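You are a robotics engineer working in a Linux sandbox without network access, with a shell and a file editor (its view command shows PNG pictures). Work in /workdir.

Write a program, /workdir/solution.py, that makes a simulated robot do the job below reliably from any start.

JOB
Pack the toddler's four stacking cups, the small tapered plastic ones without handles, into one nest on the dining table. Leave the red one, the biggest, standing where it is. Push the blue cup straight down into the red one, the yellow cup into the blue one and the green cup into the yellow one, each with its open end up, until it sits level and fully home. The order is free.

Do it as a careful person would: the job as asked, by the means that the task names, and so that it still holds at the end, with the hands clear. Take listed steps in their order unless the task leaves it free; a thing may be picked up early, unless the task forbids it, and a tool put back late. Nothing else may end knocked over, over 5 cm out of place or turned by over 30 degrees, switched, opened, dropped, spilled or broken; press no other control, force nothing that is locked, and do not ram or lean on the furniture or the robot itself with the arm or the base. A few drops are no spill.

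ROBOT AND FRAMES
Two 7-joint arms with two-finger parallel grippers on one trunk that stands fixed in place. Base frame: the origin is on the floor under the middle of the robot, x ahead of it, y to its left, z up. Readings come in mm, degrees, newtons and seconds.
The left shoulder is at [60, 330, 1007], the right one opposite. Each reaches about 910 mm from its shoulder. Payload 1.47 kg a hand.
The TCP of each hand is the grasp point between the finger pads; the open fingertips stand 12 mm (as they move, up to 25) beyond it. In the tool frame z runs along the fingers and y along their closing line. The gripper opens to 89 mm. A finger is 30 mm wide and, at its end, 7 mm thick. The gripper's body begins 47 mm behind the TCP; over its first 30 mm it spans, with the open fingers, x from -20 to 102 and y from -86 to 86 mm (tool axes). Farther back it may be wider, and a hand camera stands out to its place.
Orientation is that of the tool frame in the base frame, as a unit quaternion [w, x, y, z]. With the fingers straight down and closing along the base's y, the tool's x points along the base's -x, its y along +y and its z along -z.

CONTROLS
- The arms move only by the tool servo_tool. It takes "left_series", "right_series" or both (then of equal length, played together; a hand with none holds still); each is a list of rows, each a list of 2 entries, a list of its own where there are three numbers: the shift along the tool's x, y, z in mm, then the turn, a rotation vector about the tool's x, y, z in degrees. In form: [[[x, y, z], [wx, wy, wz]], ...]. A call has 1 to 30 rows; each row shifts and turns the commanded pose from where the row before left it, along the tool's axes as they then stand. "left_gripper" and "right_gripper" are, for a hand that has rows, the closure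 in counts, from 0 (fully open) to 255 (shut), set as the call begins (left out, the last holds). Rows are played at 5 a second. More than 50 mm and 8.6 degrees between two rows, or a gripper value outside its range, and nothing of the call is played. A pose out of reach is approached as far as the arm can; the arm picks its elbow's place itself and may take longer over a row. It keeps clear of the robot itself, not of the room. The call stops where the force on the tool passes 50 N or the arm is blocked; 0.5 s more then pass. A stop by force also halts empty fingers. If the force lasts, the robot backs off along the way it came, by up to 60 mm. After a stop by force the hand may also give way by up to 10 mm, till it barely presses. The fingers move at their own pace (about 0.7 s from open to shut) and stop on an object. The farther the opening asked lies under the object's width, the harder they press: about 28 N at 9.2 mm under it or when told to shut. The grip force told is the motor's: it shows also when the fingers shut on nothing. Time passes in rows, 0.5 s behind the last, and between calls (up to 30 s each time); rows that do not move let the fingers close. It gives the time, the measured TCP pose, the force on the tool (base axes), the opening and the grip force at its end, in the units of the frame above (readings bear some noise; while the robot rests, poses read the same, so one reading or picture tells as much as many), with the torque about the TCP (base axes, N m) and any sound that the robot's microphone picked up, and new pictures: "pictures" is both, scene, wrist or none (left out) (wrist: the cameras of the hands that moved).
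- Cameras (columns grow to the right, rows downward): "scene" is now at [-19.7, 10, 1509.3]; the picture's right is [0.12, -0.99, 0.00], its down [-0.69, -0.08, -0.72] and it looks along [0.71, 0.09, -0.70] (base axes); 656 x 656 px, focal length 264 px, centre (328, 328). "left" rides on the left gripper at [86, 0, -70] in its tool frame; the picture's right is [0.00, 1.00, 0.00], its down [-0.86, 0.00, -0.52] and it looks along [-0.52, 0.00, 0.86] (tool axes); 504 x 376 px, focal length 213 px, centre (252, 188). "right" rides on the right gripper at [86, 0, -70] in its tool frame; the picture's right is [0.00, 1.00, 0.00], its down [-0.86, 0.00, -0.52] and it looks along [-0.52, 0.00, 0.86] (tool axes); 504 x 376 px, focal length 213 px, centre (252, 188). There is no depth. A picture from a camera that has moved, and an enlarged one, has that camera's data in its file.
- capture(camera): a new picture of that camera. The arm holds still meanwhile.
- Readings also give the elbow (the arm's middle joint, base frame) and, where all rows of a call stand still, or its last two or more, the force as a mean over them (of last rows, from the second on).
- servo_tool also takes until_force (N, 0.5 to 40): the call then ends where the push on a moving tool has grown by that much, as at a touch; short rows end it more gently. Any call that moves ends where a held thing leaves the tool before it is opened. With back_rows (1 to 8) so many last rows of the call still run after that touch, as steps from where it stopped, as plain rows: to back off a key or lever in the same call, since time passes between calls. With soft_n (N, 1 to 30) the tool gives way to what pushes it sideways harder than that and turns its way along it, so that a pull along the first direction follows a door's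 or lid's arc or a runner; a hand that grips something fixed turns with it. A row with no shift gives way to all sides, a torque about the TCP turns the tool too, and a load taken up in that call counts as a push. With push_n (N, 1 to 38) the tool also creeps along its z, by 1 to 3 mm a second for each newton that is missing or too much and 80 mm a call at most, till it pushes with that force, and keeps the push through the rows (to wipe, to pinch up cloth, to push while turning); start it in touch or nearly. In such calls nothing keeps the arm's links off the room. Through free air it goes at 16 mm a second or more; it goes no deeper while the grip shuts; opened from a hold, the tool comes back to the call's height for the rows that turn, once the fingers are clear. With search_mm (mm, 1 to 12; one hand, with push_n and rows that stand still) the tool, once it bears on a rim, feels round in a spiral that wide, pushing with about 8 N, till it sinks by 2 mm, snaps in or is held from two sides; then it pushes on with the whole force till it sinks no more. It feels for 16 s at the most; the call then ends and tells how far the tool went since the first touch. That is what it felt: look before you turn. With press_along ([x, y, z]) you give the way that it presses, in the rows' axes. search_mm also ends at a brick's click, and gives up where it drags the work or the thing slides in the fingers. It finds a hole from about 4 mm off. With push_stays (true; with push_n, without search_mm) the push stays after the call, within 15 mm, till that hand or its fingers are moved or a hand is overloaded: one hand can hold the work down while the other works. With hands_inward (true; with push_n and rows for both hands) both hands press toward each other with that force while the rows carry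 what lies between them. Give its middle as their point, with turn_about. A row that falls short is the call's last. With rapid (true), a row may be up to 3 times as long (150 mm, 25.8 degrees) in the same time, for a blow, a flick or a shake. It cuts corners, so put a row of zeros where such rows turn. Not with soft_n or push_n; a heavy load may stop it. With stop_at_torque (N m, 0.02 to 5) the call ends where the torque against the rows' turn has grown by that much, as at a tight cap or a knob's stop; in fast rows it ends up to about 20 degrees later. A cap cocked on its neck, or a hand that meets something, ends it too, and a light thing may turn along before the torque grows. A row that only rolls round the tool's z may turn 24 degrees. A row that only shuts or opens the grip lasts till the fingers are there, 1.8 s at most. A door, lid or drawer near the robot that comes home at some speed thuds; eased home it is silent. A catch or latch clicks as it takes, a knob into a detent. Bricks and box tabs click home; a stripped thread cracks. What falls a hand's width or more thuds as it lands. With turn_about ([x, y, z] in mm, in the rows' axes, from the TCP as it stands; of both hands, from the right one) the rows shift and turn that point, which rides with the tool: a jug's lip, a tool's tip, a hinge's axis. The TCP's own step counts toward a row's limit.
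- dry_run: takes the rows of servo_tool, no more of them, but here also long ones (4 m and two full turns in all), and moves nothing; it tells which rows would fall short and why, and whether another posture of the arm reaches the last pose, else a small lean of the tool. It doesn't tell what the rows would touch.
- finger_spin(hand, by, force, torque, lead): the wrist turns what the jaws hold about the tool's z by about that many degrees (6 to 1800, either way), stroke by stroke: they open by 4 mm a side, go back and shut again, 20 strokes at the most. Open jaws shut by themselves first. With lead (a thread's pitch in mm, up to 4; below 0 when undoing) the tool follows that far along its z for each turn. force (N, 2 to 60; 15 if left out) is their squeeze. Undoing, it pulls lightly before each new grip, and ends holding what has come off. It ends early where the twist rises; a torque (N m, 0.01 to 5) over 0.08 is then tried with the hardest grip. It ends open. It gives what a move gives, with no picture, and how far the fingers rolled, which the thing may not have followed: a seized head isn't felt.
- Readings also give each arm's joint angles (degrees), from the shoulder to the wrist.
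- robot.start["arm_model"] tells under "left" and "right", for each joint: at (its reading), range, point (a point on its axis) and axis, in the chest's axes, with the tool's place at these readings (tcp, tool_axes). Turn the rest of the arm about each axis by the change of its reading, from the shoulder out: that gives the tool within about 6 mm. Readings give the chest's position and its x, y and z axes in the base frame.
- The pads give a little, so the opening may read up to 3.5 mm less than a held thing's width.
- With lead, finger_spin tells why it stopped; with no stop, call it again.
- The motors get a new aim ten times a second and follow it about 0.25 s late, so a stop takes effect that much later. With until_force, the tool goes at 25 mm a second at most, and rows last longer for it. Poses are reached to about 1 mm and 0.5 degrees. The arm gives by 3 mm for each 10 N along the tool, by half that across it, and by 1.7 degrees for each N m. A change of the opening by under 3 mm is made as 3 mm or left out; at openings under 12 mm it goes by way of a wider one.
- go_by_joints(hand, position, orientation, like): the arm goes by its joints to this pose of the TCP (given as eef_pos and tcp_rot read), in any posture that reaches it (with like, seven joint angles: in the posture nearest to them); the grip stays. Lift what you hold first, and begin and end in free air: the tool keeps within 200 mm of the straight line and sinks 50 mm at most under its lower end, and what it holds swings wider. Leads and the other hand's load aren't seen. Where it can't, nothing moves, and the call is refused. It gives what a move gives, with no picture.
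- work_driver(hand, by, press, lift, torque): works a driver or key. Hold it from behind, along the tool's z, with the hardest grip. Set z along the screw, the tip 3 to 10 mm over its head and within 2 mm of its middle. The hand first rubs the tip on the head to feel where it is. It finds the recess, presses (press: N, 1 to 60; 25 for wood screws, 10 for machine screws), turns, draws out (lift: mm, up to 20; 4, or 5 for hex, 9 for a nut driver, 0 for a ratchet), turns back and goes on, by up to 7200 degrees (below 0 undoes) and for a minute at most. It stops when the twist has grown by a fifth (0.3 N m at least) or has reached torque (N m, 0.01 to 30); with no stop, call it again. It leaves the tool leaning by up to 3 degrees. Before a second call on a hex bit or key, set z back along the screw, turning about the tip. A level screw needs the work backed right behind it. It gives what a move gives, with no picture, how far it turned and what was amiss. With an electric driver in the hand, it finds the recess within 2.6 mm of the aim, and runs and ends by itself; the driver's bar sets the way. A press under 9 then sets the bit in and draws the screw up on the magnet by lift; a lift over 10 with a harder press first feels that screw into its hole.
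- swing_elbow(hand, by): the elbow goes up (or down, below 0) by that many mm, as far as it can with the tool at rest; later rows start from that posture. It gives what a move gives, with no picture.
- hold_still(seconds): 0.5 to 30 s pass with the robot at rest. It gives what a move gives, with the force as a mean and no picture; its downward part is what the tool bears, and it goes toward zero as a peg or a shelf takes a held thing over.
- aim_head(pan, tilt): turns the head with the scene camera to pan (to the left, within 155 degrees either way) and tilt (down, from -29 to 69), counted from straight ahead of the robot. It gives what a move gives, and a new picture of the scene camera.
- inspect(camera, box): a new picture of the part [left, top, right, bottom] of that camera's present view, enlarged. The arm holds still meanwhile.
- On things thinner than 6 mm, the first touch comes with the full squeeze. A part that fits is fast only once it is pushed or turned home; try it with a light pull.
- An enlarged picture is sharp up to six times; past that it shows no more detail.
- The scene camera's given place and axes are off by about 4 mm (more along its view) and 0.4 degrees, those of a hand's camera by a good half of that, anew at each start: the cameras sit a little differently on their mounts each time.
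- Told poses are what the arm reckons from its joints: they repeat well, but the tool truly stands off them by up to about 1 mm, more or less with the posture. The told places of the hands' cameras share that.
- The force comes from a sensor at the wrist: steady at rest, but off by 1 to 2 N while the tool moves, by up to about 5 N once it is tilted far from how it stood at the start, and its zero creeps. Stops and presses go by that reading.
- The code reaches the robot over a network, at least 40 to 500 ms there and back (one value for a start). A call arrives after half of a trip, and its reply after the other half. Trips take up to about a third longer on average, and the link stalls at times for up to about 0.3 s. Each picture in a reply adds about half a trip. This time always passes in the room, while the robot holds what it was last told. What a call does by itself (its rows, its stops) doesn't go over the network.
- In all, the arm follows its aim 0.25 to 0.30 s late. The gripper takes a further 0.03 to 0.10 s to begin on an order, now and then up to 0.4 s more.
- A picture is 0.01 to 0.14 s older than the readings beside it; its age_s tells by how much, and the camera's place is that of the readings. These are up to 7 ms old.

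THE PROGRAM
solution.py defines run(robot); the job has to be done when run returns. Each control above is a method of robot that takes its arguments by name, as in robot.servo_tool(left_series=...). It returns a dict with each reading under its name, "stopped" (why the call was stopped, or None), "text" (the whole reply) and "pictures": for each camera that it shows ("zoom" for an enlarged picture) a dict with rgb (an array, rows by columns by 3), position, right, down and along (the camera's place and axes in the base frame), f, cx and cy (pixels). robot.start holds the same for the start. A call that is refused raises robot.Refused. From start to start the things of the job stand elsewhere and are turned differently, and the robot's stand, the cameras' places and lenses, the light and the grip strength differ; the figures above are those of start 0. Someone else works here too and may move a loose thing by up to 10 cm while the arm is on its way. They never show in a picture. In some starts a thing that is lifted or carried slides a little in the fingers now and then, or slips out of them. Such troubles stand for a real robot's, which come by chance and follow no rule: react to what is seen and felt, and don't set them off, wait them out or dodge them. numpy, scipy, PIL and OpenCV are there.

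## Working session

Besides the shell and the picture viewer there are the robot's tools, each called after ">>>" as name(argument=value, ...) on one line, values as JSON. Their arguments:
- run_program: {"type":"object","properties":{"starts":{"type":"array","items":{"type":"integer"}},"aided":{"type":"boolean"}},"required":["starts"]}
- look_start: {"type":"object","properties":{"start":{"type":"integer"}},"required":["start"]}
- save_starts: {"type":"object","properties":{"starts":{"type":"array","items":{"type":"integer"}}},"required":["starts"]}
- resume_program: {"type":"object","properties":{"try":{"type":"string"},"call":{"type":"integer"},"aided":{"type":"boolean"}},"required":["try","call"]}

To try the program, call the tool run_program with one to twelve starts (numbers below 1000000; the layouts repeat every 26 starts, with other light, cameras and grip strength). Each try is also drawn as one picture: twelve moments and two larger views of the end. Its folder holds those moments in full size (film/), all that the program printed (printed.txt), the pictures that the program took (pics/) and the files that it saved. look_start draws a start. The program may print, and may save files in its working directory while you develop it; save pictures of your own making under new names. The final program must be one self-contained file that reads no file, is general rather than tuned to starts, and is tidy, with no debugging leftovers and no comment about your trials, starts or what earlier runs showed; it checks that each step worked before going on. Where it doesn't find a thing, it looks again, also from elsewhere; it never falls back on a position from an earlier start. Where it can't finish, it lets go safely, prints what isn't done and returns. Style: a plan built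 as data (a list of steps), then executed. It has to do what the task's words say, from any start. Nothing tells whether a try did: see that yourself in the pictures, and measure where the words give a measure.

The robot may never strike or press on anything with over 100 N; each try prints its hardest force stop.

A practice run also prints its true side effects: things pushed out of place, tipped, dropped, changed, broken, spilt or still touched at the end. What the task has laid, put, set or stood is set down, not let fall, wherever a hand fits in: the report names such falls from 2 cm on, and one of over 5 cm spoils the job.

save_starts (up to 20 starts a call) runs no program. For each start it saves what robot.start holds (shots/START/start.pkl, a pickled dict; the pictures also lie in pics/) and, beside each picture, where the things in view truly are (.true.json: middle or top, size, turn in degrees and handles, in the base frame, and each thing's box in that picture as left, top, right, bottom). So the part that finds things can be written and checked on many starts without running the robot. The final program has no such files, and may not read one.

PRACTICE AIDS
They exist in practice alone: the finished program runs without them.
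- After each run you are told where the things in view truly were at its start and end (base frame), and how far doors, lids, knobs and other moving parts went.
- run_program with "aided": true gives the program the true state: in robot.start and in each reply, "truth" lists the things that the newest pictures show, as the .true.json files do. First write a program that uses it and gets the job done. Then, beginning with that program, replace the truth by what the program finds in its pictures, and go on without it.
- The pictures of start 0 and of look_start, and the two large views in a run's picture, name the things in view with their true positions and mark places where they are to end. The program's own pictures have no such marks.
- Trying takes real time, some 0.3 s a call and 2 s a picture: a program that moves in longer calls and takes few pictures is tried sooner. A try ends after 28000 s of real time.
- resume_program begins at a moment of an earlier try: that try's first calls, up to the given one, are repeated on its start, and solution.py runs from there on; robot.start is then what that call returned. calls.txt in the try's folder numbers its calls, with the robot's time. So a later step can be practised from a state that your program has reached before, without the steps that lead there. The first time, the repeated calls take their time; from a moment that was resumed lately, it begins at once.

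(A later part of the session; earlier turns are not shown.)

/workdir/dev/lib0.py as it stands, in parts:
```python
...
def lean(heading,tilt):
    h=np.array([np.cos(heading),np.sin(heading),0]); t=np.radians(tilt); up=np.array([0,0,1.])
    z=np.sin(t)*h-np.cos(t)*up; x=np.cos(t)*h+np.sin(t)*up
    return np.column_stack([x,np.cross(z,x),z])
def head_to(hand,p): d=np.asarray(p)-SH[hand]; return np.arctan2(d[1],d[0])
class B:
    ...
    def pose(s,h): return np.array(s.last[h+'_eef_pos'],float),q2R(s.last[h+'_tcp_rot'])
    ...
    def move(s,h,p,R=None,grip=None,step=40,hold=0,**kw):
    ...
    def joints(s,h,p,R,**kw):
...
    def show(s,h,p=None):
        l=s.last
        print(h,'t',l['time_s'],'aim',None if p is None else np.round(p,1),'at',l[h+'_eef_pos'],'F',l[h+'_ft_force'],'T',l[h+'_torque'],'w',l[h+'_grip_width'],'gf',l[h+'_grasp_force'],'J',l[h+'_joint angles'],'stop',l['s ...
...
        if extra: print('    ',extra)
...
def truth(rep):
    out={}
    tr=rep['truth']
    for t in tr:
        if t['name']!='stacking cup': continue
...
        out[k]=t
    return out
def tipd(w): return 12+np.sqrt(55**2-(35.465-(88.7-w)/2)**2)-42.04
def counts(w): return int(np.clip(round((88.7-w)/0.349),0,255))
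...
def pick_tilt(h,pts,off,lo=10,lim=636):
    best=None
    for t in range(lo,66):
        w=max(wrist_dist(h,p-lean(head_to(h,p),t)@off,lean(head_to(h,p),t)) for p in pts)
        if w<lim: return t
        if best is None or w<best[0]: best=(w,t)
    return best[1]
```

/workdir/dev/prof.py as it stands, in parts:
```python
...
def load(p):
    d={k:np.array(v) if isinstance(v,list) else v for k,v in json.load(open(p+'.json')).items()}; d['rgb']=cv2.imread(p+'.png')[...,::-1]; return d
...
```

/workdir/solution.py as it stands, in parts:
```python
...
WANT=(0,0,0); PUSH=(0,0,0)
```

View /workdir/dev/v.png

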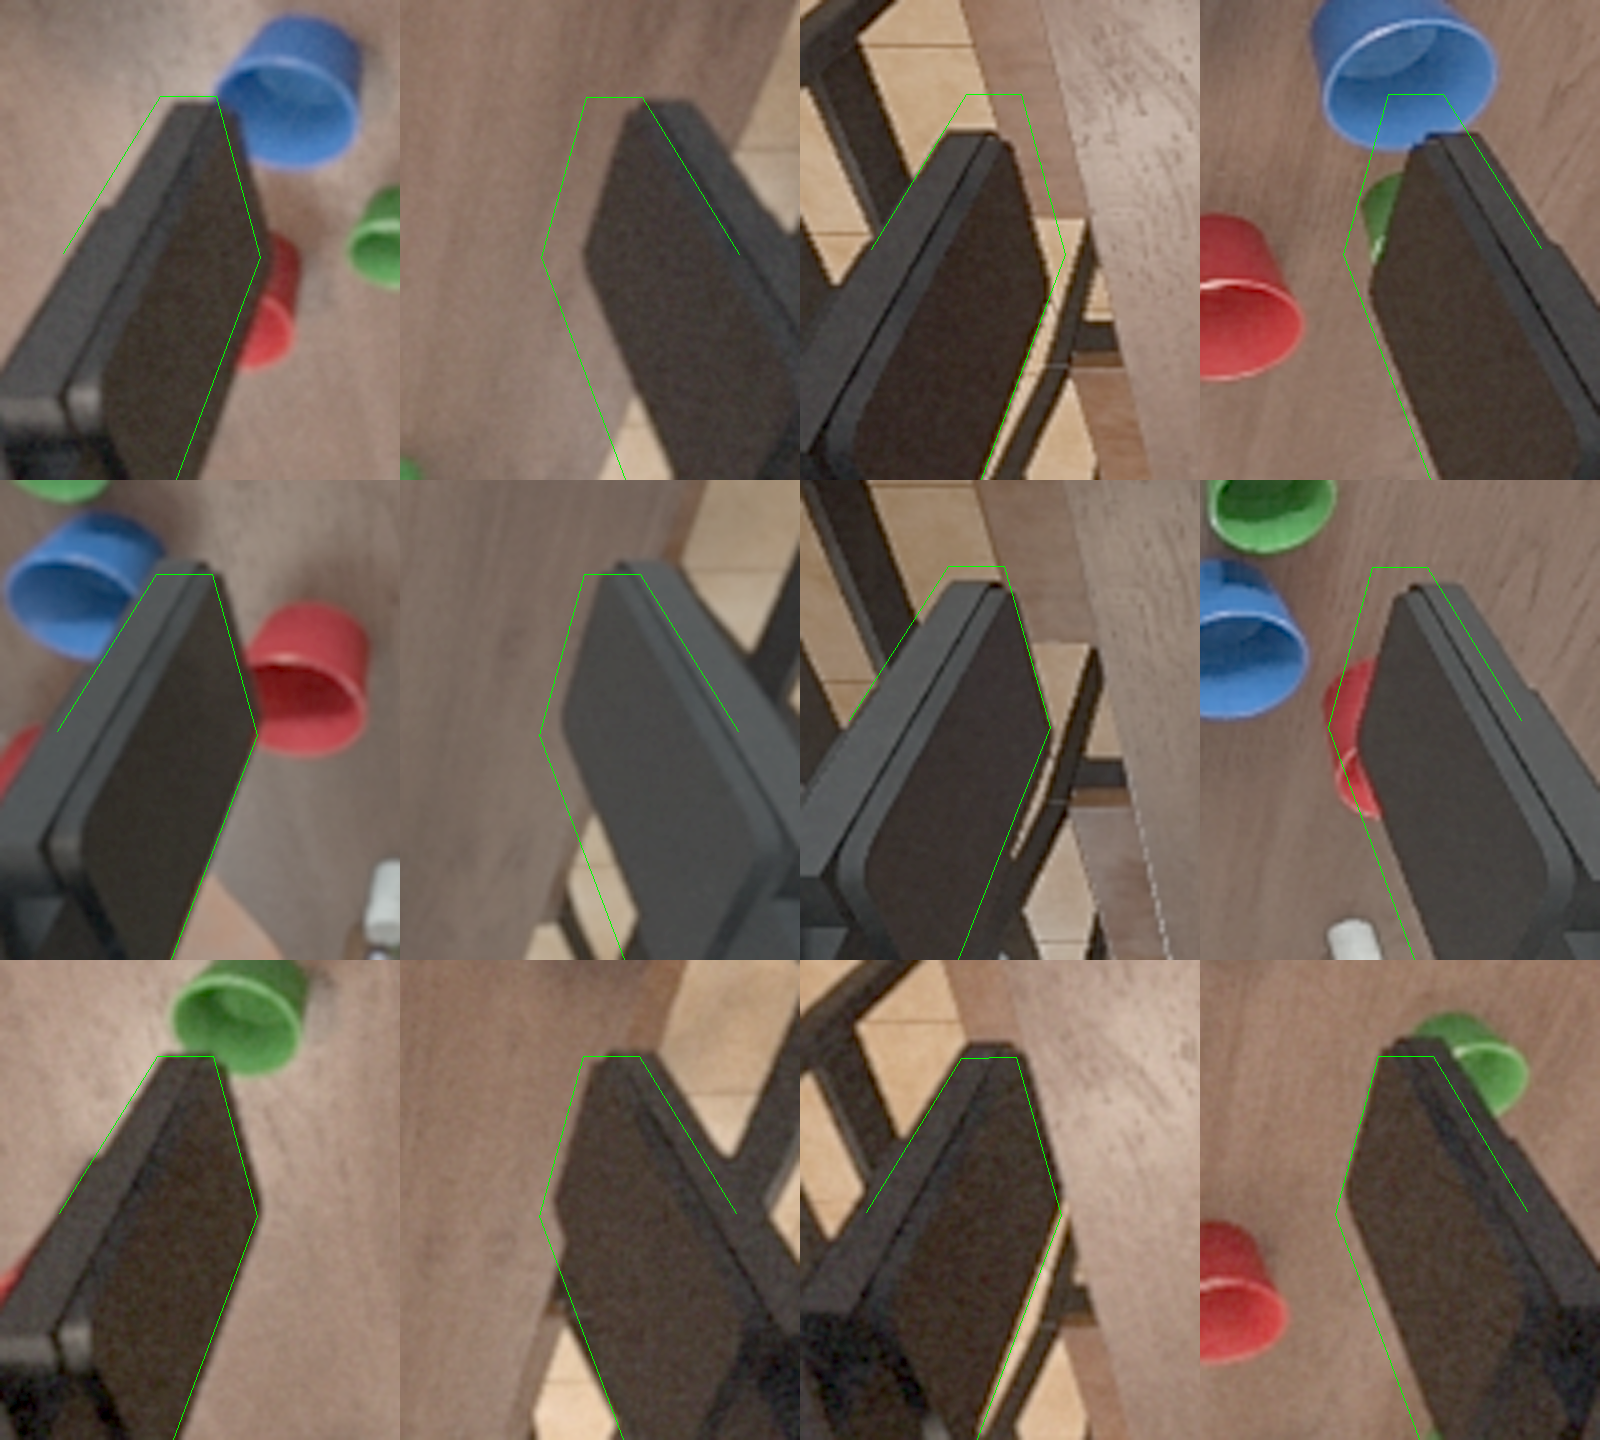

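```bash
cd /workdir && ls && ls dev runs shots && cat dev/lib0.py && cat dev/e7.py
```

```text
dev
pics
runs
shots
solution.py
start0
dev:
e1.py
e2.py
e3.py
e4.py
e5.py
e6.py
e7.py
fing0.py
lib0.py
m1.png
m2.png
mont.py
pp.sh
prof.py
v.png
v2.png

runs:
002_start0
003_start0
004_start0
005_start0
006_start0
007_start0
008_start0
009_start0
010_start9
011_start0
012_start0
013_start0
014_start9
015_start9
016_start9
017_start9
018_start9

shots:
0
1
10
11
12
2
3
4
5
6
7
8
9
import numpy as np, cv2, pickle
from scipy.spatial.transform import Rotation as Rot
SH={'left':np.array([60.,330,1007]),'right':np.array([60.,-330,1007])}
def q2R(q): return Rot.from_quat([q[1],q[2],q[3],q[0]]).as_matrix()
def R2q(R):
    x,y,z,w=Rot.from_matrix(R).as_quat(); return [float(w),float(x),float(y),float(z)]
def lean(heading,tilt):
    h=np.array([np.cos(heading),np.sin(heading),0]); t=np.radians(tilt); up=np.array([0,0,1.])
    z=np.sin(t)*h-np.cos(t)*up; x=np.cos(t)*h+np.sin(t)*up
    return np.column_stack([x,np.cross(z,x),z])
def head_to(hand,p): d=np.asarray(p)-SH[hand]; return np.arctan2(d[1],d[0])
class B:
    def __init__(s,robot): s.r=robot; s.last=robot.start; s.cmd={h:s.pose(h) for h in SH}
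    def pose(s,h): return np.array(s.last[h+'_eef_pos'],float),q2R(s.last[h+'_tcp_rot'])
    def rows(s,h,p,R,step=40,ang=8):
        p0,R0=s.cmd[h]; R=R0 if R is None else R
        rv=Rot.from_matrix(R0.T@R).as_rotvec()
        n=int(max(1,np.ceil(np.linalg.norm(p-p0)/step),np.ceil(np.degrees(np.linalg.norm(rv))/ang)))
        out=[];Rc=R0
        for i in range(n):
            out.append([(Rc.T@(p-p0)/n).tolist(),np.degrees(rv/n).tolist()]); Rc=Rc@Rot.from_rotvec(rv/n).as_matrix()
        return out
    def move(s,h,p,R=None,grip=None,step=40,hold=0,**kw):
        rows=s.rows(h,np.array(p,float),R,step)+[[[0,0,0],[0,0,0]]]*hold
        for k in range(0,len(rows),30):
            a={h+'_series':rows[k:k+30]}
            if grip is not None: a[h+'_gripper']=int(grip)
            s.last=s.r.servo_tool(**a,**kw)
            if s.last['stopped']: break
        s.cmd[h]=s.pose(h) if s.last['stopped'] else (np.array(p,float),s.cmd[h][1] if R is None else R)
        s.show(h,p); return s.last
    def joints(s,h,p,R,**kw):
        s.last=s.r.go_by_joints(hand=h,position=[float(v) for v in p],orientation=R2q(R),**kw); s.cmd[h]=(np.array(p,float),R); s.show(h,p); return s.last
    def show(s,h,p=None):
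        l=s.last
        print(h,'t',l['time_s'],'aim',None if p is None else np.round(p,1),'at',l[h+'_eef_pos'],'F',l[h+'_ft_force'],'T',l[h+'_torque'],'w',l[h+'_grip_width'],'gf',l[h+'_grasp_force'],'J',l[h+'_joint angles'],'stop',l['stopped'])
        extra=[x for x in l['text'].split('\n') if not x.startswith(('left_','right_','time_s','chest','head','right joints allow','left joints allow'))]
        if extra: print('    ',extra)
def project(pic,P):
    d=np.asarray(P,float)-pic['position']
    z=d@pic['along']
    return np.stack([pic['cx']+pic['f']*(d@pic['right'])/z,pic['cy']+pic['f']*(d@pic['down'])/z],-1)
def truth(rep):
    out={}
    tr=rep['truth']
    for t in tr:
        if t['name']!='stacking cup': continue
        k={92:'red',82:'blue',72:'yellow',62:'green'}.get(int(round(max(t['size']))))
        out[k]=t
    return out
def tipd(w): return 12+np.sqrt(55**2-(35.465-(88.7-w)/2)**2)-42.04
def counts(w): return int(np.clip(round((88.7-w)/0.349),0,255))
def tr(robot,b,names=('red','blue','yellow','green')):
    r=robot.capture(camera='scene'); T=truth(r)
    for k in names:
        if k in T: print('    TRUE',k,T[k]['centre'],'tilt',T[k]['tilt'],T[k]['foot_top_z'])
    return T
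def wrist_dist(h,p,R):
    z=R[:,2]; d=p-247*z-SH[h]; a=d@z; r=np.linalg.norm(d-a*z)
    return np.hypot(a,r-76)
def pick_tilt(h,pts,off,lo=10,lim=636):
    best=None
    for t in range(lo,66):
        w=max(wrist_dist(h,p-lean(head_to(h,p),t)@off,lean(head_to(h,p),t)) for p in pts)
        if w<lim: return t
        if best is None or w<best[0]: best=(w,t)
    return best[1]
D={'red':92,'blue':82,'yellow':72,'green':62}
def nest(robot,b,h,T,k,o,want):
    c=np.array(T[k]['centre']); c[2]=T[k]['foot_top_z'][1]
    r=np.array(T[o]['centre']); r[2]=T[o]['foot_top_z'][1]
    off=np.array([-4,0,tipd(D[k])-8])
    tilt=pick_tilt(h,[c,c+[0,0,80],r,r+[0,0,80]],off); print('tilt',tilt)
    hd=head_to(h,c); R=lean(hd,tilt); p=c-R@off
    b.joints(h,p+[0,0,120],R)
    for i in range(2):
        b.move(h,p+[0,0,40],R,grip=0,pictures='wrist')
        T.update(truth(b.last)); c[:2]=T[k]['centre'][:2]; p=c-R@off
    b.move(h,p,R,step=10,until_force=6)
    b.move(h,p,R,grip=counts(D[k]-9),hold=4)
    b.move(h,p+[0,0,90],R)
    hd=head_to(h,r); R=lean(hd,tilt); p=r-R@off
    b.move(h,p+[0,0,80],R,pictures='wrist')
    T.update(truth(b.last)); r[:2]=T[o]['centre'][:2]
    da=(want-(T[k]['yaw']-T[o]['yaw'])+11.25)%22.5-11.25
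    R=lean(hd+np.radians(da),tilt); p=r-R@off
    b.move(h,p+[0,0,80],R)
    b.move(h,p+[0,0,25],R,step=15)
    b.move(h,p+[0,0,0],R,step=2,until_force=2)
    p,_=b.pose(h)
    b.move(h,p+[0,0,1],R,grip=counts(D[k]+6),hold=4)
    b.move(h,p+[0,0,70],R,pictures='wrist')
    T.update(truth(b.last)); state(T,k,o)
def state(T,k,o):
    print('STATE',k,'rel',(T[k]['yaw']-T[o]['yaw'])%360,'mod',(T[k]['yaw']-T[o]['yaw'])%22.5,'h',T[k]['foot_top_z'][0]-T[o]['foot_top_z'][0],T[k]['centre'],T[k]['foot_top_z'],'tilt',T[k]['tilt'],'outer',T[o]['centre'],T[o]['yaw'])
def push(robot,b,h,T,k,o,f):
    r=np.array(T[k]['centre']); r[2]=T[k]['foot_top_z'][1]
    R=lean(head_to(h,r),0); p=r-R@np.array([0,0,tipd(0)])
    b.move(h,p+[0,0,40],R,grip=255,hold=3)
    b.move(h,p+[0,0,-20],R,step=15)
    b.move(h,p+[0,0,-60],R,step=2,until_force=2)
    b.last=robot.servo_tool(**{h+'_series':[[[0,0,0],[0,0,0]]]*15},push_n=f); b.show(h)
    b.cmd[h]=b.pose(h)
    b.move(h,p+[0,0,60],R,pictures='wrist')
    T.update(truth(b.last)); state(T,k,o)
def run(robot):
    b=B(robot); h='left'
    T=truth(robot.start)
    for (k,o),want,f in zip((('blue','red'),('yellow','blue'),('green','yellow')),WANT,PUSH):
        nest(robot,b,h,T,k,o,want)
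        if f: push(robot,b,h,T,k,o,f)
```

```bash
cd /workdir && cat dev/pp.sh dev/mont.py dev/prof.py dev/fing0.py; ls shots/0 shots/0/pics; cat shots/0/pics/*scene*.true.json | head -100
```

```text
d=$(ls -d runs/* | tail -1); echo $d; cat $d/printed.txt | sed 's/ T \[[^]]*\]//; s/stop None//; s/ J \[[^]]*\]//; s/stop stopped in row \([0-9]*\) ([a-z]* hand): the force on the tool changed.*/TOUCH/' | grep -v '"stopped in row.*as was asked' | cut -c1-220
import pickle,json,sys,numpy as np,cv2
ids=[int(a) for a in sys.argv[2:]]
tiles=[]
for i in ids:
    s=pickle.load(open(f'shots/{i}/start.pkl','rb'))
    t=json.load(open(f'shots/{i}/pics/000_scene.true.json'))['things']
    b=np.array([x['box'] for x in t]); cx=(b[:,0].min()+b[:,2].max())//2; cy=(b[:,1].min()+b[:,3].max())//2
    im=s['pictures']['scene']['rgb'][cy-90:cy+70,cx-110:cx+110]
    im=cv2.resize(im,None,fx=3,fy=3,interpolation=cv2.INTER_CUBIC)
    cv2.putText(im,str(i),(5,25),0,1,(255,255,255),2)
    tiles.append(im)
while len(tiles)%3: tiles.append(tiles[0]*0)
m=np.vstack([np.hstack(tiles[k:k+3]) for k in range(0,len(tiles),3)])
cv2.imwrite(sys.argv[1],m[...,::-1])
import cv2,json,numpy as np,sys
sys.path.insert(0,'dev')
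from lib0 import project
from scipy.optimize import least_squares
def load(p):
    d={k:np.array(v) if isinstance(v,list) else v for k,v in json.load(open(p+'.json')).items()}; d['rgb']=cv2.imread(p+'.png')[...,::-1]; return d
def mask(rgb,name):
    hsv=cv2.cvtColor(np.ascontiguousarray(rgb),cv2.COLOR_RGB2HSV).astype(int); H,S,V=hsv[...,0],hsv[...,1],hsv[...,2]
    return {'blue':(H>95)&(H<125)&(S>90),'red':((H<4)|(H>170))&(S>170),'green':(H>40)&(H<80)&(S>90)}[name]
a=np.linspace(0,2*np.pi,180,endpoint=False); ring=np.c_[np.cos(a),np.sin(a),0*a]
for p,name,c,R,H in (('001_zoom','blue',(603,-15),41,50),('002_zoom','red',(784,-85),46,56),('001_zoom','green',(734,30),31,38),('009_zoom','blue',(603,-15),41,50)):
    pic=load('runs/002_start0/pics/'+p); m=mask(pic['rgb'],name).astype(np.uint8)
    m=cv2.morphologyEx(m,cv2.MORPH_CLOSE,np.ones((5,5)))
    n,lab=cv2.connectedComponents(m); u=project(pic,[c[0],c[1],750+H/2]).astype(int)
    cs,_=cv2.findContours((lab==lab[u[1],u[0]]).astype(np.uint8),cv2.RETR_EXTERNAL,cv2.CHAIN_APPROX_NONE); pts=cs[0][:,0]+.5
    dirs=ring[::3,:2]; sup=(pts@dirs.T).max(0)+.5
    def res(x):
        P=np.vstack([ring*x[2]+[x[0],x[1],750+x[4]],ring*x[3]+[x[0],x[1],750]])
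        return (project(pic,P)@dirs.T).max(0)-sup
    r=least_squares(res,[*c,R,R-7,H]); print(p,name,r.x.round(1),np.std(r.fun).round(2))
import pickle,numpy as np,cv2,sys
sys.path.insert(0,'dev')
from lib0 import *
tiles=[]
for i in range(6):
    s=pickle.load(open(f'shots/{i}/start.pkl','rb'))
    for h in ('left','right'):
        pic=s['pictures'][h]; p=np.array(s[h+'_eef_pos']); R=q2R(s[h+'_tcp_rot'])
        if i==0: print(R.T@(pic['position']-p),R.T@pic['along'])
        k=4; im=cv2.resize(pic['rgb'][200:320,110:394],None,fx=k,fy=k,interpolation=cv2.INTER_CUBIC)
        im=np.clip(255*(im/255.)**0.6,0,255).astype(np.uint8)
        for sg in (1,-1):
            P=np.array([[15,51.35,-12],[15,51.35,12],[15,44.35,12],[-15,44.35,12],[-15,44.35,-25]])*[1,sg,1]
            u=(project(pic,p+P@R.T)-[110,200])*k
            cv2.polylines(im,[u.astype(np.int32)],False,(0,255,0),1)
        tiles.append(np.hstack([im[:,:400],im[:,-400:]]))
m=np.vstack([np.hstack(tiles[k:k+2]) for k in range(0,6,2)])
cv2.imwrite('dev/v.png',m[...,::-1])
shots/0:
pics
start.pkl

shots/0/pics:
000_left.json
000_left.png
000_left.true.json
000_right.json
000_right.png
000_right.true.json
000_scene.json
000_scene.png
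000_scene.true.json
{"time_s": 0.0, "things": [{"name": "stacking cup", "centre": [603.0, -15.0, 775.0], "size": [82.0, 82.0, 50.0], "yaw": -28.0, "tilt": 0, "foot_top_z": [750.0, 800.0], "box": [344, 341, 368, 366]}, {"name": "stacking cup", "centre": [784.0, -85.0, 778.0], "size": [92.0, 92.0, 56.0], "yaw": -2.0, "tilt": 0, "foot_top_z": [750.0, 806.0], "box": [364, 309, 387, 333]}, {"name": "stacking cup", "centre": [886.0, 173.0, 772.0], "size": [72.0, 72.0, 44.0], "yaw": 150.0, "tilt": 0, "foot_top_z": [750.0, 794.0], "box": [308, 293, 324, 310]}, {"name": "stacking cup", "centre": [734.0, 30.0, 769.0], "size": [62.0, 62.0, 38.0], "yaw": -2.0, "tilt": 0, "foot_top_z": [750.0, 788.0], "box": [338, 320, 354, 337]}]}
```

View /workdir/start0/pics/000_scene.png

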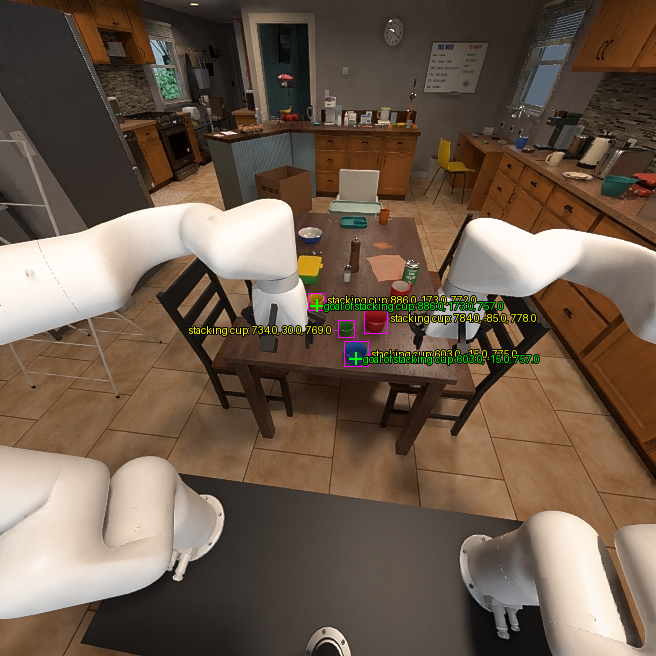

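```bash
cd /workdir && ls runs/018_start9 runs/018_start9/pics runs/010_start9/pics; cat runs/018_start9/calls.txt | head -50; sh dev/pp.sh; for i in 0 1 2 3 4 5 6 7 8 9 10 11 12; do python3 -c "
import json
t=json.load(open('shots/$i/pics/000_scene.true.json'))['things']
print($i,[(int(x['size'][0]) if 'size' in x else x['name'],x['centre'][:2],x.get('yaw')) for x in t])"; done
```

```text
runs/010_start9/pics:
000_left.json
000_left.png
000_right.json
000_right.png
000_scene.json
000_scene.png
002_left.json
002_left.png
003_left.json
003_left.png
016_left.json
016_left.png
024_left.json
024_left.png
030_left.json
030_left.png
036_left.json
036_left.png
042_left.json
042_left.png
049_left.json
049_left.png
055_left.json
055_left.png
061_left.json
061_left.png
067_left.json
067_left.png
073_left.json
073_left.png
079_left.json
079_left.png
085_left.json
085_left.png
091_left.json
091_left.png
097_left.json
097_left.png
103_left.json
103_left.png
109_left.json
109_left.png
115_left.json
115_left.png
117_left.json
117_left.png
120_left.json
120_left.png
121_left.json
121_left.png
133_left.json
133_left.png
140_left.json
140_left.png
145_left.json
145_left.png
151_left.json
151_left.png
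157_left.json
157_left.png
162_left.json
162_left.png
168_left.json
168_left.png
174_left.json
174_left.png
179_left.json
179_left.png
185_left.json
185_left.png
190_left.json
190_left.png
196_left.json
196_left.png
201_left.json
201_left.png
207_left.json
207_left.png
212_left.json
212_left.png
218_left.json
218_left.png
223_left.json
223_left.png
226_left.json
226_left.png
228_left.json
228_left.png
229_left.json
229_left.png
240_left.json
240_left.png
246_left.json
246_left.png
252_left.json
252_left.png
257_left.json
257_left.png
263_left.json
263_left.png
268_left.json
268_left.png
273_left.json
273_left.png
279_left.json
279_left.png
284_left.json
284_left.png
290_left.json
290_left.png
295_left.json
295_left.png
300_left.json
300_left.png
306_left.json
306_left.png
311_left.json
311_left.png
316_left.json
316_left.png
322_left.json
322_left.png
327_left.json
327_left.png
329_left.json
329_left.png

runs/018_start9:
calls.txt
film
film.png
pics
printed.txt
solution.py

runs/018_start9/pics:
000_left.json
000_left.png
000_right.json
000_right.png
000_scene.json
000_scene.png
002_left.json
002_left.png
003_left.json
003_left.png
009_left.json
009_left.png
015_left.json
015_left.png
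018_left.json
018_left.png
019_left.json
019_left.png
024_left.json
024_left.png
031_left.json
031_left.png
033_left.json
033_left.png
035_left.json
035_left.png
040_left.json
040_left.png
046_left.json
046_left.png
1 3.6 s go_by_joints
2 4.9 s servo_tool
3 5.9 s servo_tool
4 8.3 s servo_tool
5 10.2 s servo_tool
6 11.6 s servo_tool
7 14.5 s servo_tool
8 16.2 s servo_tool
9 17.7 s servo_tool
10 20.2 s servo_tool
11 21.9 s servo_tool
12 23.0 s servo_tool
13 25.1 s go_by_joints
14 26.2 s servo_tool
15 27.2 s servo_tool
16 29.6 s servo_tool
17 31.9 s servo_tool
18 33.8 s servo_tool
19 35.5 s servo_tool
20 36.7 s servo_tool
21 38.2 s servo_tool
22 40.8 s servo_tool
23 42.5 s servo_tool
24 43.6 s servo_tool
25 45.6 s go_by_joints
26 47.5 s servo_tool
27 48.5 s servo_tool
28 50.9 s servo_tool
29 53.0 s servo_tool
30 54.3 s servo_tool
31 56.5 s servo_tool
32 57.5 s servo_tool
33 59.0 s servo_tool
34 61.8 s servo_tool
35 63.5 s servo_tool
36 64.7 s servo_tool
runs/018_start9
tilt 23
left t 3.6 aim [763.  -39.5 927.6] at [762.9, -39.4, 928.1] F [0.2, 0.1, 0.6] w 88.8 gf 0.0 
left t 4.9 aim [763.  -39.5 847.6] at [762.7, -40.2, 847.8] F [0.5, 0.1, 0.2] w 88.8 gf 0.1 
left t 5.9 aim [763.  -39.5 847.6] at [762.9, -39.8, 848.0] F [0.0, 0.3, 0.3] w 88.8 gf 0.1 
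left t 8.3 aim [763.  -39.5 807.6] at [763.0, -39.3, 807.9] F [0.0, 0.3, 0.4] w 88.8 gf 0.1 
left t 10.2 aim [763.  -39.5 807.6] at [763.0, -39.4, 808.4] F [0.0, 0.4, 2.6] w 80.7 gf 27.2 
left t 11.6 aim [763.  -39.5 897.6] at [763.0, -39.1, 897.3] F [0.2, 0.1, 0.2] w 80.7 gf 27.0 
left t 14.5 aim [617.  154.7 893.6] at [618.0, 153.7, 894.2] F [0.1, 0.3, 0.0] w 80.7 gf 27.3 
left t 16.2 aim [617.  154.6 893.6] at [616.7, 154.5, 893.2] F [0.1, 0.2, 0.0] w 80.7 gf 27.5 
left t 17.7 aim [617.  154.6 838.6] at [617.2, 154.7, 838.5] F [0.0, 0.3, 0.0] w 80.7 gf 27.9 
left t 20.2 aim [617.  154.6 813.6] at [617.0, 154.7, 825.9] F [-0.1, 0.4, 0.6] w 80.7 gf 27.5 TOUCH
left t 21.9 aim [617.  154.7 826.9] at [616.8, 154.9, 826.7] F [0.1, 0.2, 0.4] w 88.4 gf 0.0 
left t 23.0 aim [617.  154.7 895.9] at [615.8, 155.3, 895.6] F [0.1, 0.4, 0.3] w 88.4 gf 0.0 
STATE blue rel 68.0 mod 0.5 h 16.0 [616.0, 155.0, 791.0] [766.0, 816.0] tilt 0 outer [616.0, 155.0, 778.0] -82.0
tilt 10
left t 25.1 aim [764.2 225.7 924.4] at [763.9, 225.9, 923.8] F [-0.1, -0.2, 0.1] w 88.4 gf 0.1 
left t 26.2 aim [764.2 225.7 844.4] at [765.0, 226.1, 844.6] F [-0.3, 0.1, 0.3] w 88.4 gf 0.2 
left t 27.2 aim [764.2 225.7 844.4] at [764.7, 226.1, 844.3] F [0.0, 0.2, 0.0] w 88.4 gf 0.0 
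left t 29.6 aim [764.2 225.7 804.4] at [764.4, 226.0, 804.2] F [0.5, 0.4, 0.3] w 88.4 gf 0.1 
left t 31.9 aim [764.2 225.7 804.4] at [764.3, 225.8, 804.3] F [0.1, 0.2, 0.2] w 68.8 gf 16.7 
left t 33.8 aim [764.2 225.7 894.4] at [764.0, 225.8, 894.2] F [0.2, 0.2, -0.2] w 68.5 gf 16.3 
left t 35.5 aim [618.1 154.3 906.4] at [617.7, 154.8, 905.3] F [0.0, -0.3, -0.4] w 68.5 gf 16.2 
left t 36.7 aim [618.2 154.7 906.4] at [618.3, 154.6, 905.9] F [0.0, 0.3, -0.2] w 68.5 gf 16.5 
left t 38.2 aim [618.2 154.7 851.4] at [618.7, 154.7, 851.1] F [0.1, 0.3, 0.1] w 68.5 gf 16.5 
left t 40.8 aim [618.2 154.7 826.4] at [618.8, 154.6, 837.6] F [0.2, 0.1, 0.4] w 68.5 gf 16.3 TOUCH
left t 42.5 aim [618.8 154.6 838.6] at [618.8, 154.5, 838.5] F [0.0, 0.2, 0.1] w 78.4 gf 0.0 
left t 43.6 aim [618.8 154.6 907.6] at [617.4, 154.7, 906.9] F [0.0, 0.4, -0.1] w 78.1 gf 0.0 
STATE yellow rel 250.0 mod 2.5 h 13.0 [617.0, 155.0, 801.0] [779.0, 824.0] tilt 1 outer [617.0, 155.0, 791.0] -14.0
tilt 10
left t 45.6 aim [553.5 -23.  920.8] at [554.6, -20.9, 920.6] F [0.0, 0.1, 0.2] w 78.1 gf 0.1 
left t 47.5 aim [553.5 -23.  840.8] at [553.7, -23.2, 841.0] F [0.0, 0.2, 0.2] w 88.8 gf 0.1 
left t 48.5 aim [553.5 -23.  840.8] at [553.8, -23.2, 841.0] F [0.0, 0.1, 0.1] w 88.8 gf 0.1 
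left t 50.9 aim [553.5 -23.  800.8] at [554.2, -23.3, 801.4] F [0.1, 0.3, 0.2] w 88.8 gf 0.0 
left t 53.0 aim [553.5 -23.  800.8] at [554.4, -23.1, 801.9] F [0.0, 0.2, 0.3] w 59.9 gf 27.6 
left t 54.3 aim [553.5 -23.  890.8] at [553.0, -23.0, 890.5] F [-0.1, 0.3, -0.6] w 59.9 gf 27.0 
left t 56.5 aim [618.7 154.5 916.8] at [619.3, 154.4, 917.1] F [0.3, 0.3, -0.1] w 58.5 gf 17.1 
left t 57.5 aim [618.7 154.5 916.8] at [619.2, 154.4, 917.9] F [0.2, 0.3, -0.1] w 58.5 gf 17.1 
left t 59.0 aim [618.7 154.5 861.8] at [619.0, 154.1, 862.9] F [0.2, 0.3, -0.1] w 58.5 gf 16.9 
left t 61.8 aim [618.7 154.5 836.8] at [619.3, 154.1, 846.8] F [0.3, 0.5, 0.3] w 58.5 gf 17.2 TOUCH
left t 63.5 aim [619.3 154.1 847.8] at [619.3, 154.2, 847.7] F [0.1, 0.1, 0.0] w 68.5 gf 0.1 
left t 64.7 aim [619.3 154.1 916.8] at [618.7, 154.3, 917.6] F [0.2, 0.2, 0.4] w 68.5 gf 0.1 
STATE green rel 40.0 mod 17.5 h 6.0 [617.0, 154.0, 805.0] [785.0, 825.0] tilt 1 outer [617.0, 154.0, 801.0] -123.0
0 [(82, [603.0, -15.0], -28.0), (92, [784.0, -85.0], -2.0), (72, [886.0, 173.0], 150.0), (62, [734.0, 30.0], -2.0)]
1 [(82, [703.0, -46.0], 7.0), (92, [783.0, 71.0], -10.0), (72, [635.0, 255.0], -102.0), (62, [601.0, -36.0], 112.0)]
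2 [(82, [652.0, -106.0], 171.0), (92, [820.0, -30.0], -87.0), (72, [874.0, 214.0], 144.0), (62, [620.0, 100.0], 158.0)]
3 [(82, [894.0, 67.0], 37.0), (92, [613.0, 217.0], -14.0), (72, [924.0, 193.0], -75.0), (62, [755.0, 167.0], 157.0)]
4 [(82, [597.0, 41.0], 14.0), (92, [841.0, -2.0], -111.0), (72, [648.0, 195.0], 76.0), (62, [543.0, 187.0], -78.0)]
5 [(82, [640.0, -27.0], -142.0), (92, [805.0, 95.0], 140.0), (72, [590.0, 356.0], -114.0), (62, [652.0, 202.0], 103.0)]
6 [(82, [586.0, -60.0], 18.0), (92, [812.0, 10.0], -79.0), (72, [730.0, 144.0], 111.0), (62, [744.0, -121.0], -137.0)]
7 [(82, [829.0, 70.0], -118.0), (92, [839.0, -54.0], -93.0), (72, [665.0, 114.0], -30.0), (62, [530.0, 46.0], -80.0)]
8 [(82, [756.0, -91.0], -28.0), (92, [738.0, 174.0], 164.0), (72, [883.0, 225.0], -132.0), (62, [584.0, -131.0], -78.0)]
9 [(82, [762.0, -39.0], -19.0), (92, [616.0, 155.0], -82.0), (72, [762.0, 226.0], -127.0), (62, [552.0, -22.0], -94.0)]
10 [(82, [859.0, -69.0], 89.0), (92, [601.0, 9.0], 41.0), (72, [880.0, 218.0], 128.0), (62, [770.0, 201.0], 8.0)]
11 [(82, [598.0, 137.0], 10.0), (92, [855.0, 6.0], 135.0), (72, [725.0, 132.0], -49.0), (62, [829.0, 150.0], 72.0)]
12 [(82, [723.0, -49.0], -90.0), (92, [837.0, 60.0], -106.0), (72, [660.0, 254.0], 140.0), (62, [805.0, 264.0], -21.0)]
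```

```bash
cd /workdir && tail -3 solution.py; head -3 dev/e7.py; grep -n "WANT\|PUSH" solution.py; ls -la runs/01[4-8]*/solution.py; for r in 014 015 016 017 018; do grep -n "^WANT\|^PUSH" runs/${r}_start9/solution.py; done; cat runs/017_start9/printed.txt | grep STATE;  cat runs/016_start9/printed.txt | grep STATE; cat runs/015_start9/printed.txt | grep STATE; cat runs/014_start9/printed.txt | grep STATE
```

```text
        nest(robot,b,h,T,k,o,want)
        if f: push(robot,b,h,T,k,o,f)
WANT=(0,0,0); PUSH=(0,0,0)
D={'red':92,'blue':82,'yellow':72,'green':62}
def nest(robot,b,h,T,k,o,want):
    c=np.array(T[k]['centre']); c[2]=T[k]['foot_top_z'][1]
109:    for (k,o),want,f in zip((('blue','red'),('yellow','blue'),('green','yellow')),WANT,PUSH):
112:WANT=(0,0,0); PUSH=(0,0,0)
-rw-r--r-- 1 agent agent   48 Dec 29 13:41 runs/014_start9/solution.py
-rw-r--r-- 1 agent agent   48 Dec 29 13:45 runs/015_start9/solution.py
-rw-r--r-- 1 agent agent   48 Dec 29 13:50 runs/016_start9/solution.py
-rw-r--r-- 1 agent agent 5680 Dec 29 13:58 runs/017_start9/solution.py
-rw-r--r-- 1 agent agent 5668 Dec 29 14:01 runs/018_start9/solution.py
112:WANT=(11.25,11.25,11.25); PUSH=(0,0,0)
112:WANT=(0,0,0); PUSH=(0,0,0)
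STATE blue rel 86.0 mod 18.5 h 11.0 [615.0, 156.0, 788.0] [761.0, 815.0] tilt 2 outer [616.0, 155.0, 778.0] -82.0
STATE yellow rel 215.0 mod 12.5 h 6.0 [615.0, 156.0, 791.0] [768.0, 813.0] tilt 1 outer [616.0, 156.0, 787.0] 3.0
STATE green rel 55.0 mod 10.0 h 5.0 [615.0, 156.0, 792.0] [773.0, 811.0] tilt 1 outer [615.0, 156.0, 791.0] -142.0
```

```bash
cd /workdir && cat > dev/e8.py <<'EOF'
D={'red':92,'blue':82,'yellow':72,'green':62}
HOME={'blue':8.5,'yellow':6,'green':4}
def rim(T,k):
    c=np.array(T[k]['centre']); c[2]=T[k]['foot_top_z'][1]; return c
def upd(robot,T): T.update(truth(robot.capture(camera='left')))
def nest(robot,b,h,T,k,o,want):
    c=rim(T,k); r=rim(T,o)
    off=np.array([-4,0,tipd(D[k])-8])
    tilt=pick_tilt(h,[c,c+[0,0,80],r,r+[0,0,80]],off); print('tilt',tilt)
    hd=head_to(h,c); R=lean(hd,tilt); p=c-R@off
    b.joints(h,p+[0,0,120],R)
    b.move(h,p+[0,0,40],R,grip=0,pictures='wrist')
    T.update(truth(b.last)); c[:2]=T[k]['centre'][:2]; p=c-R@off
    b.move(h,p+[0,0,40],R)
    b.move(h,p,R,step=10,until_force=6)
    b.move(h,p,R,grip=counts(D[k]-9),hold=4)
    b.move(h,p+[0,0,90],R)
    hd=head_to(h,r); R=lean(hd,tilt); p=r-R@off
    b.move(h,p+[0,0,80],R,pictures='wrist')
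    T.update(truth(b.last)); r[:2]=T[o]['centre'][:2]
    da=(want-(T[k]['yaw']-T[o]['yaw'])+11.25)%22.5-11.25
    R=lean(hd+np.radians(da),tilt); p=r-R@off
    b.move(h,p+[0,0,80],R)
    b.move(h,p+[0,0,25],R,step=15)
    b.move(h,p+[0,0,0],R,step=2,until_force=2)
    p,_=b.pose(h)
    b.move(h,p+[0,0,1],R,grip=counts(D[k]+6),hold=4)
    b.move(h,p+[0,0,50],R,pictures='wrist')
    T.update(truth(b.last)); return state(T,k,o)
def state(T,k,o):
    hh=T[k]['foot_top_z'][0]-T[o]['foot_top_z'][0]
    print('STATE',k,'rel',(T[k]['yaw']-T[o]['yaw'])%360,'mod',(T[k]['yaw']-T[o]['yaw'])%22.5,'h',hh,T[k]['centre'],T[k]['foot_top_z'],'tilt',T[k]['tilt'],'outer',T[o]['centre'],T[o]['yaw'])
    return hh
def corner(R,w): return R@np.array([-15,0,tipd(w)])
def regrip(robot,b,h,T,k,o,want,tilt):
    r=rim(T,o); r[:2]=T[k]['centre'][:2]
    hd=head_to(h,r); R=lean(hd,tilt); wo=min(88.7,D[k]+6.7)
    p=r-corner(R,wo)
    b.move(h,p+[0,0,25],R,grip=counts(wo),hold=2)
    b.move(h,p+[0,0,-5],R,step=2,until_force=2)
    z=(b.pose(h)[0]+corner(R,wo))[2]; print('outer rim felt',z,'true',r[2]); r[2]=z+0.7
    p=r-corner(R,D[k]-3)
    b.move(h,p,R)
    b.move(h,p,R,grip=counts(D[k]-9),hold=4)
    b.move(h,p+[0,0,9],R,pictures='wrist'); T.update(truth(b.last)); state(T,k,o)
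    da=(want-(T[k]['yaw']-T[o]['yaw'])+11.25)%22.5-11.25
    R=lean(hd+np.radians(da),tilt); p=r-corner(R,D[k]-3)
    b.move(h,p+[0,0,9],R)
    b.move(h,p,R,step=2,until_force=2)
    p=b.cmd[h][0]
    b.move(h,p,R,grip=counts(wo),hold=4)
    b.move(h,p+[0,0,30],R,pictures='wrist'); T.update(truth(b.last)); return state(T,k,o)
def push(robot,b,h,T,k,o,f):
    r=rim(T,k)
    R=lean(head_to(h,r),0); p=r-R@np.array([0,0,tipd(0)])
    b.move(h,p+[0,0,40],R,grip=255,hold=3)
    b.move(h,p+[0,0,-20],R,step=15)
    b.move(h,p+[0,0,-60],R,step=2,until_force=2)
    b.last=robot.servo_tool(**{h+'_series':[[[0,0,0],[0,0,0]]]*15},push_n=f); b.show(h)
    b.cmd[h]=b.pose(h)
    b.move(h,p+[0,0,60],R,pictures='wrist')
    T.update(truth(b.last)); state(T,k,o)
def run(robot):
    b=B(robot); h='left'
    T=truth(robot.start)
    for (k,o),want,f in zip((('blue','red'),('yellow','blue'),('green','yellow')),WANT,PUSH):
        hh=nest(robot,b,h,T,k,o,0 if k!='green' else want)
        for i in range(4):
            if k=='green' or hh<HOME[k]+1.1: break
            hh=regrip(robot,b,h,T,k,o,want,RT)
        if f: push(robot,b,h,T,k,o,f)
EOF
(cat dev/lib0.py dev/e8.py; echo "WANT=(11.25,11.25,11.25); PUSH=(0,0,0); RT=30") > solution.py
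```

```text
(no output)
```

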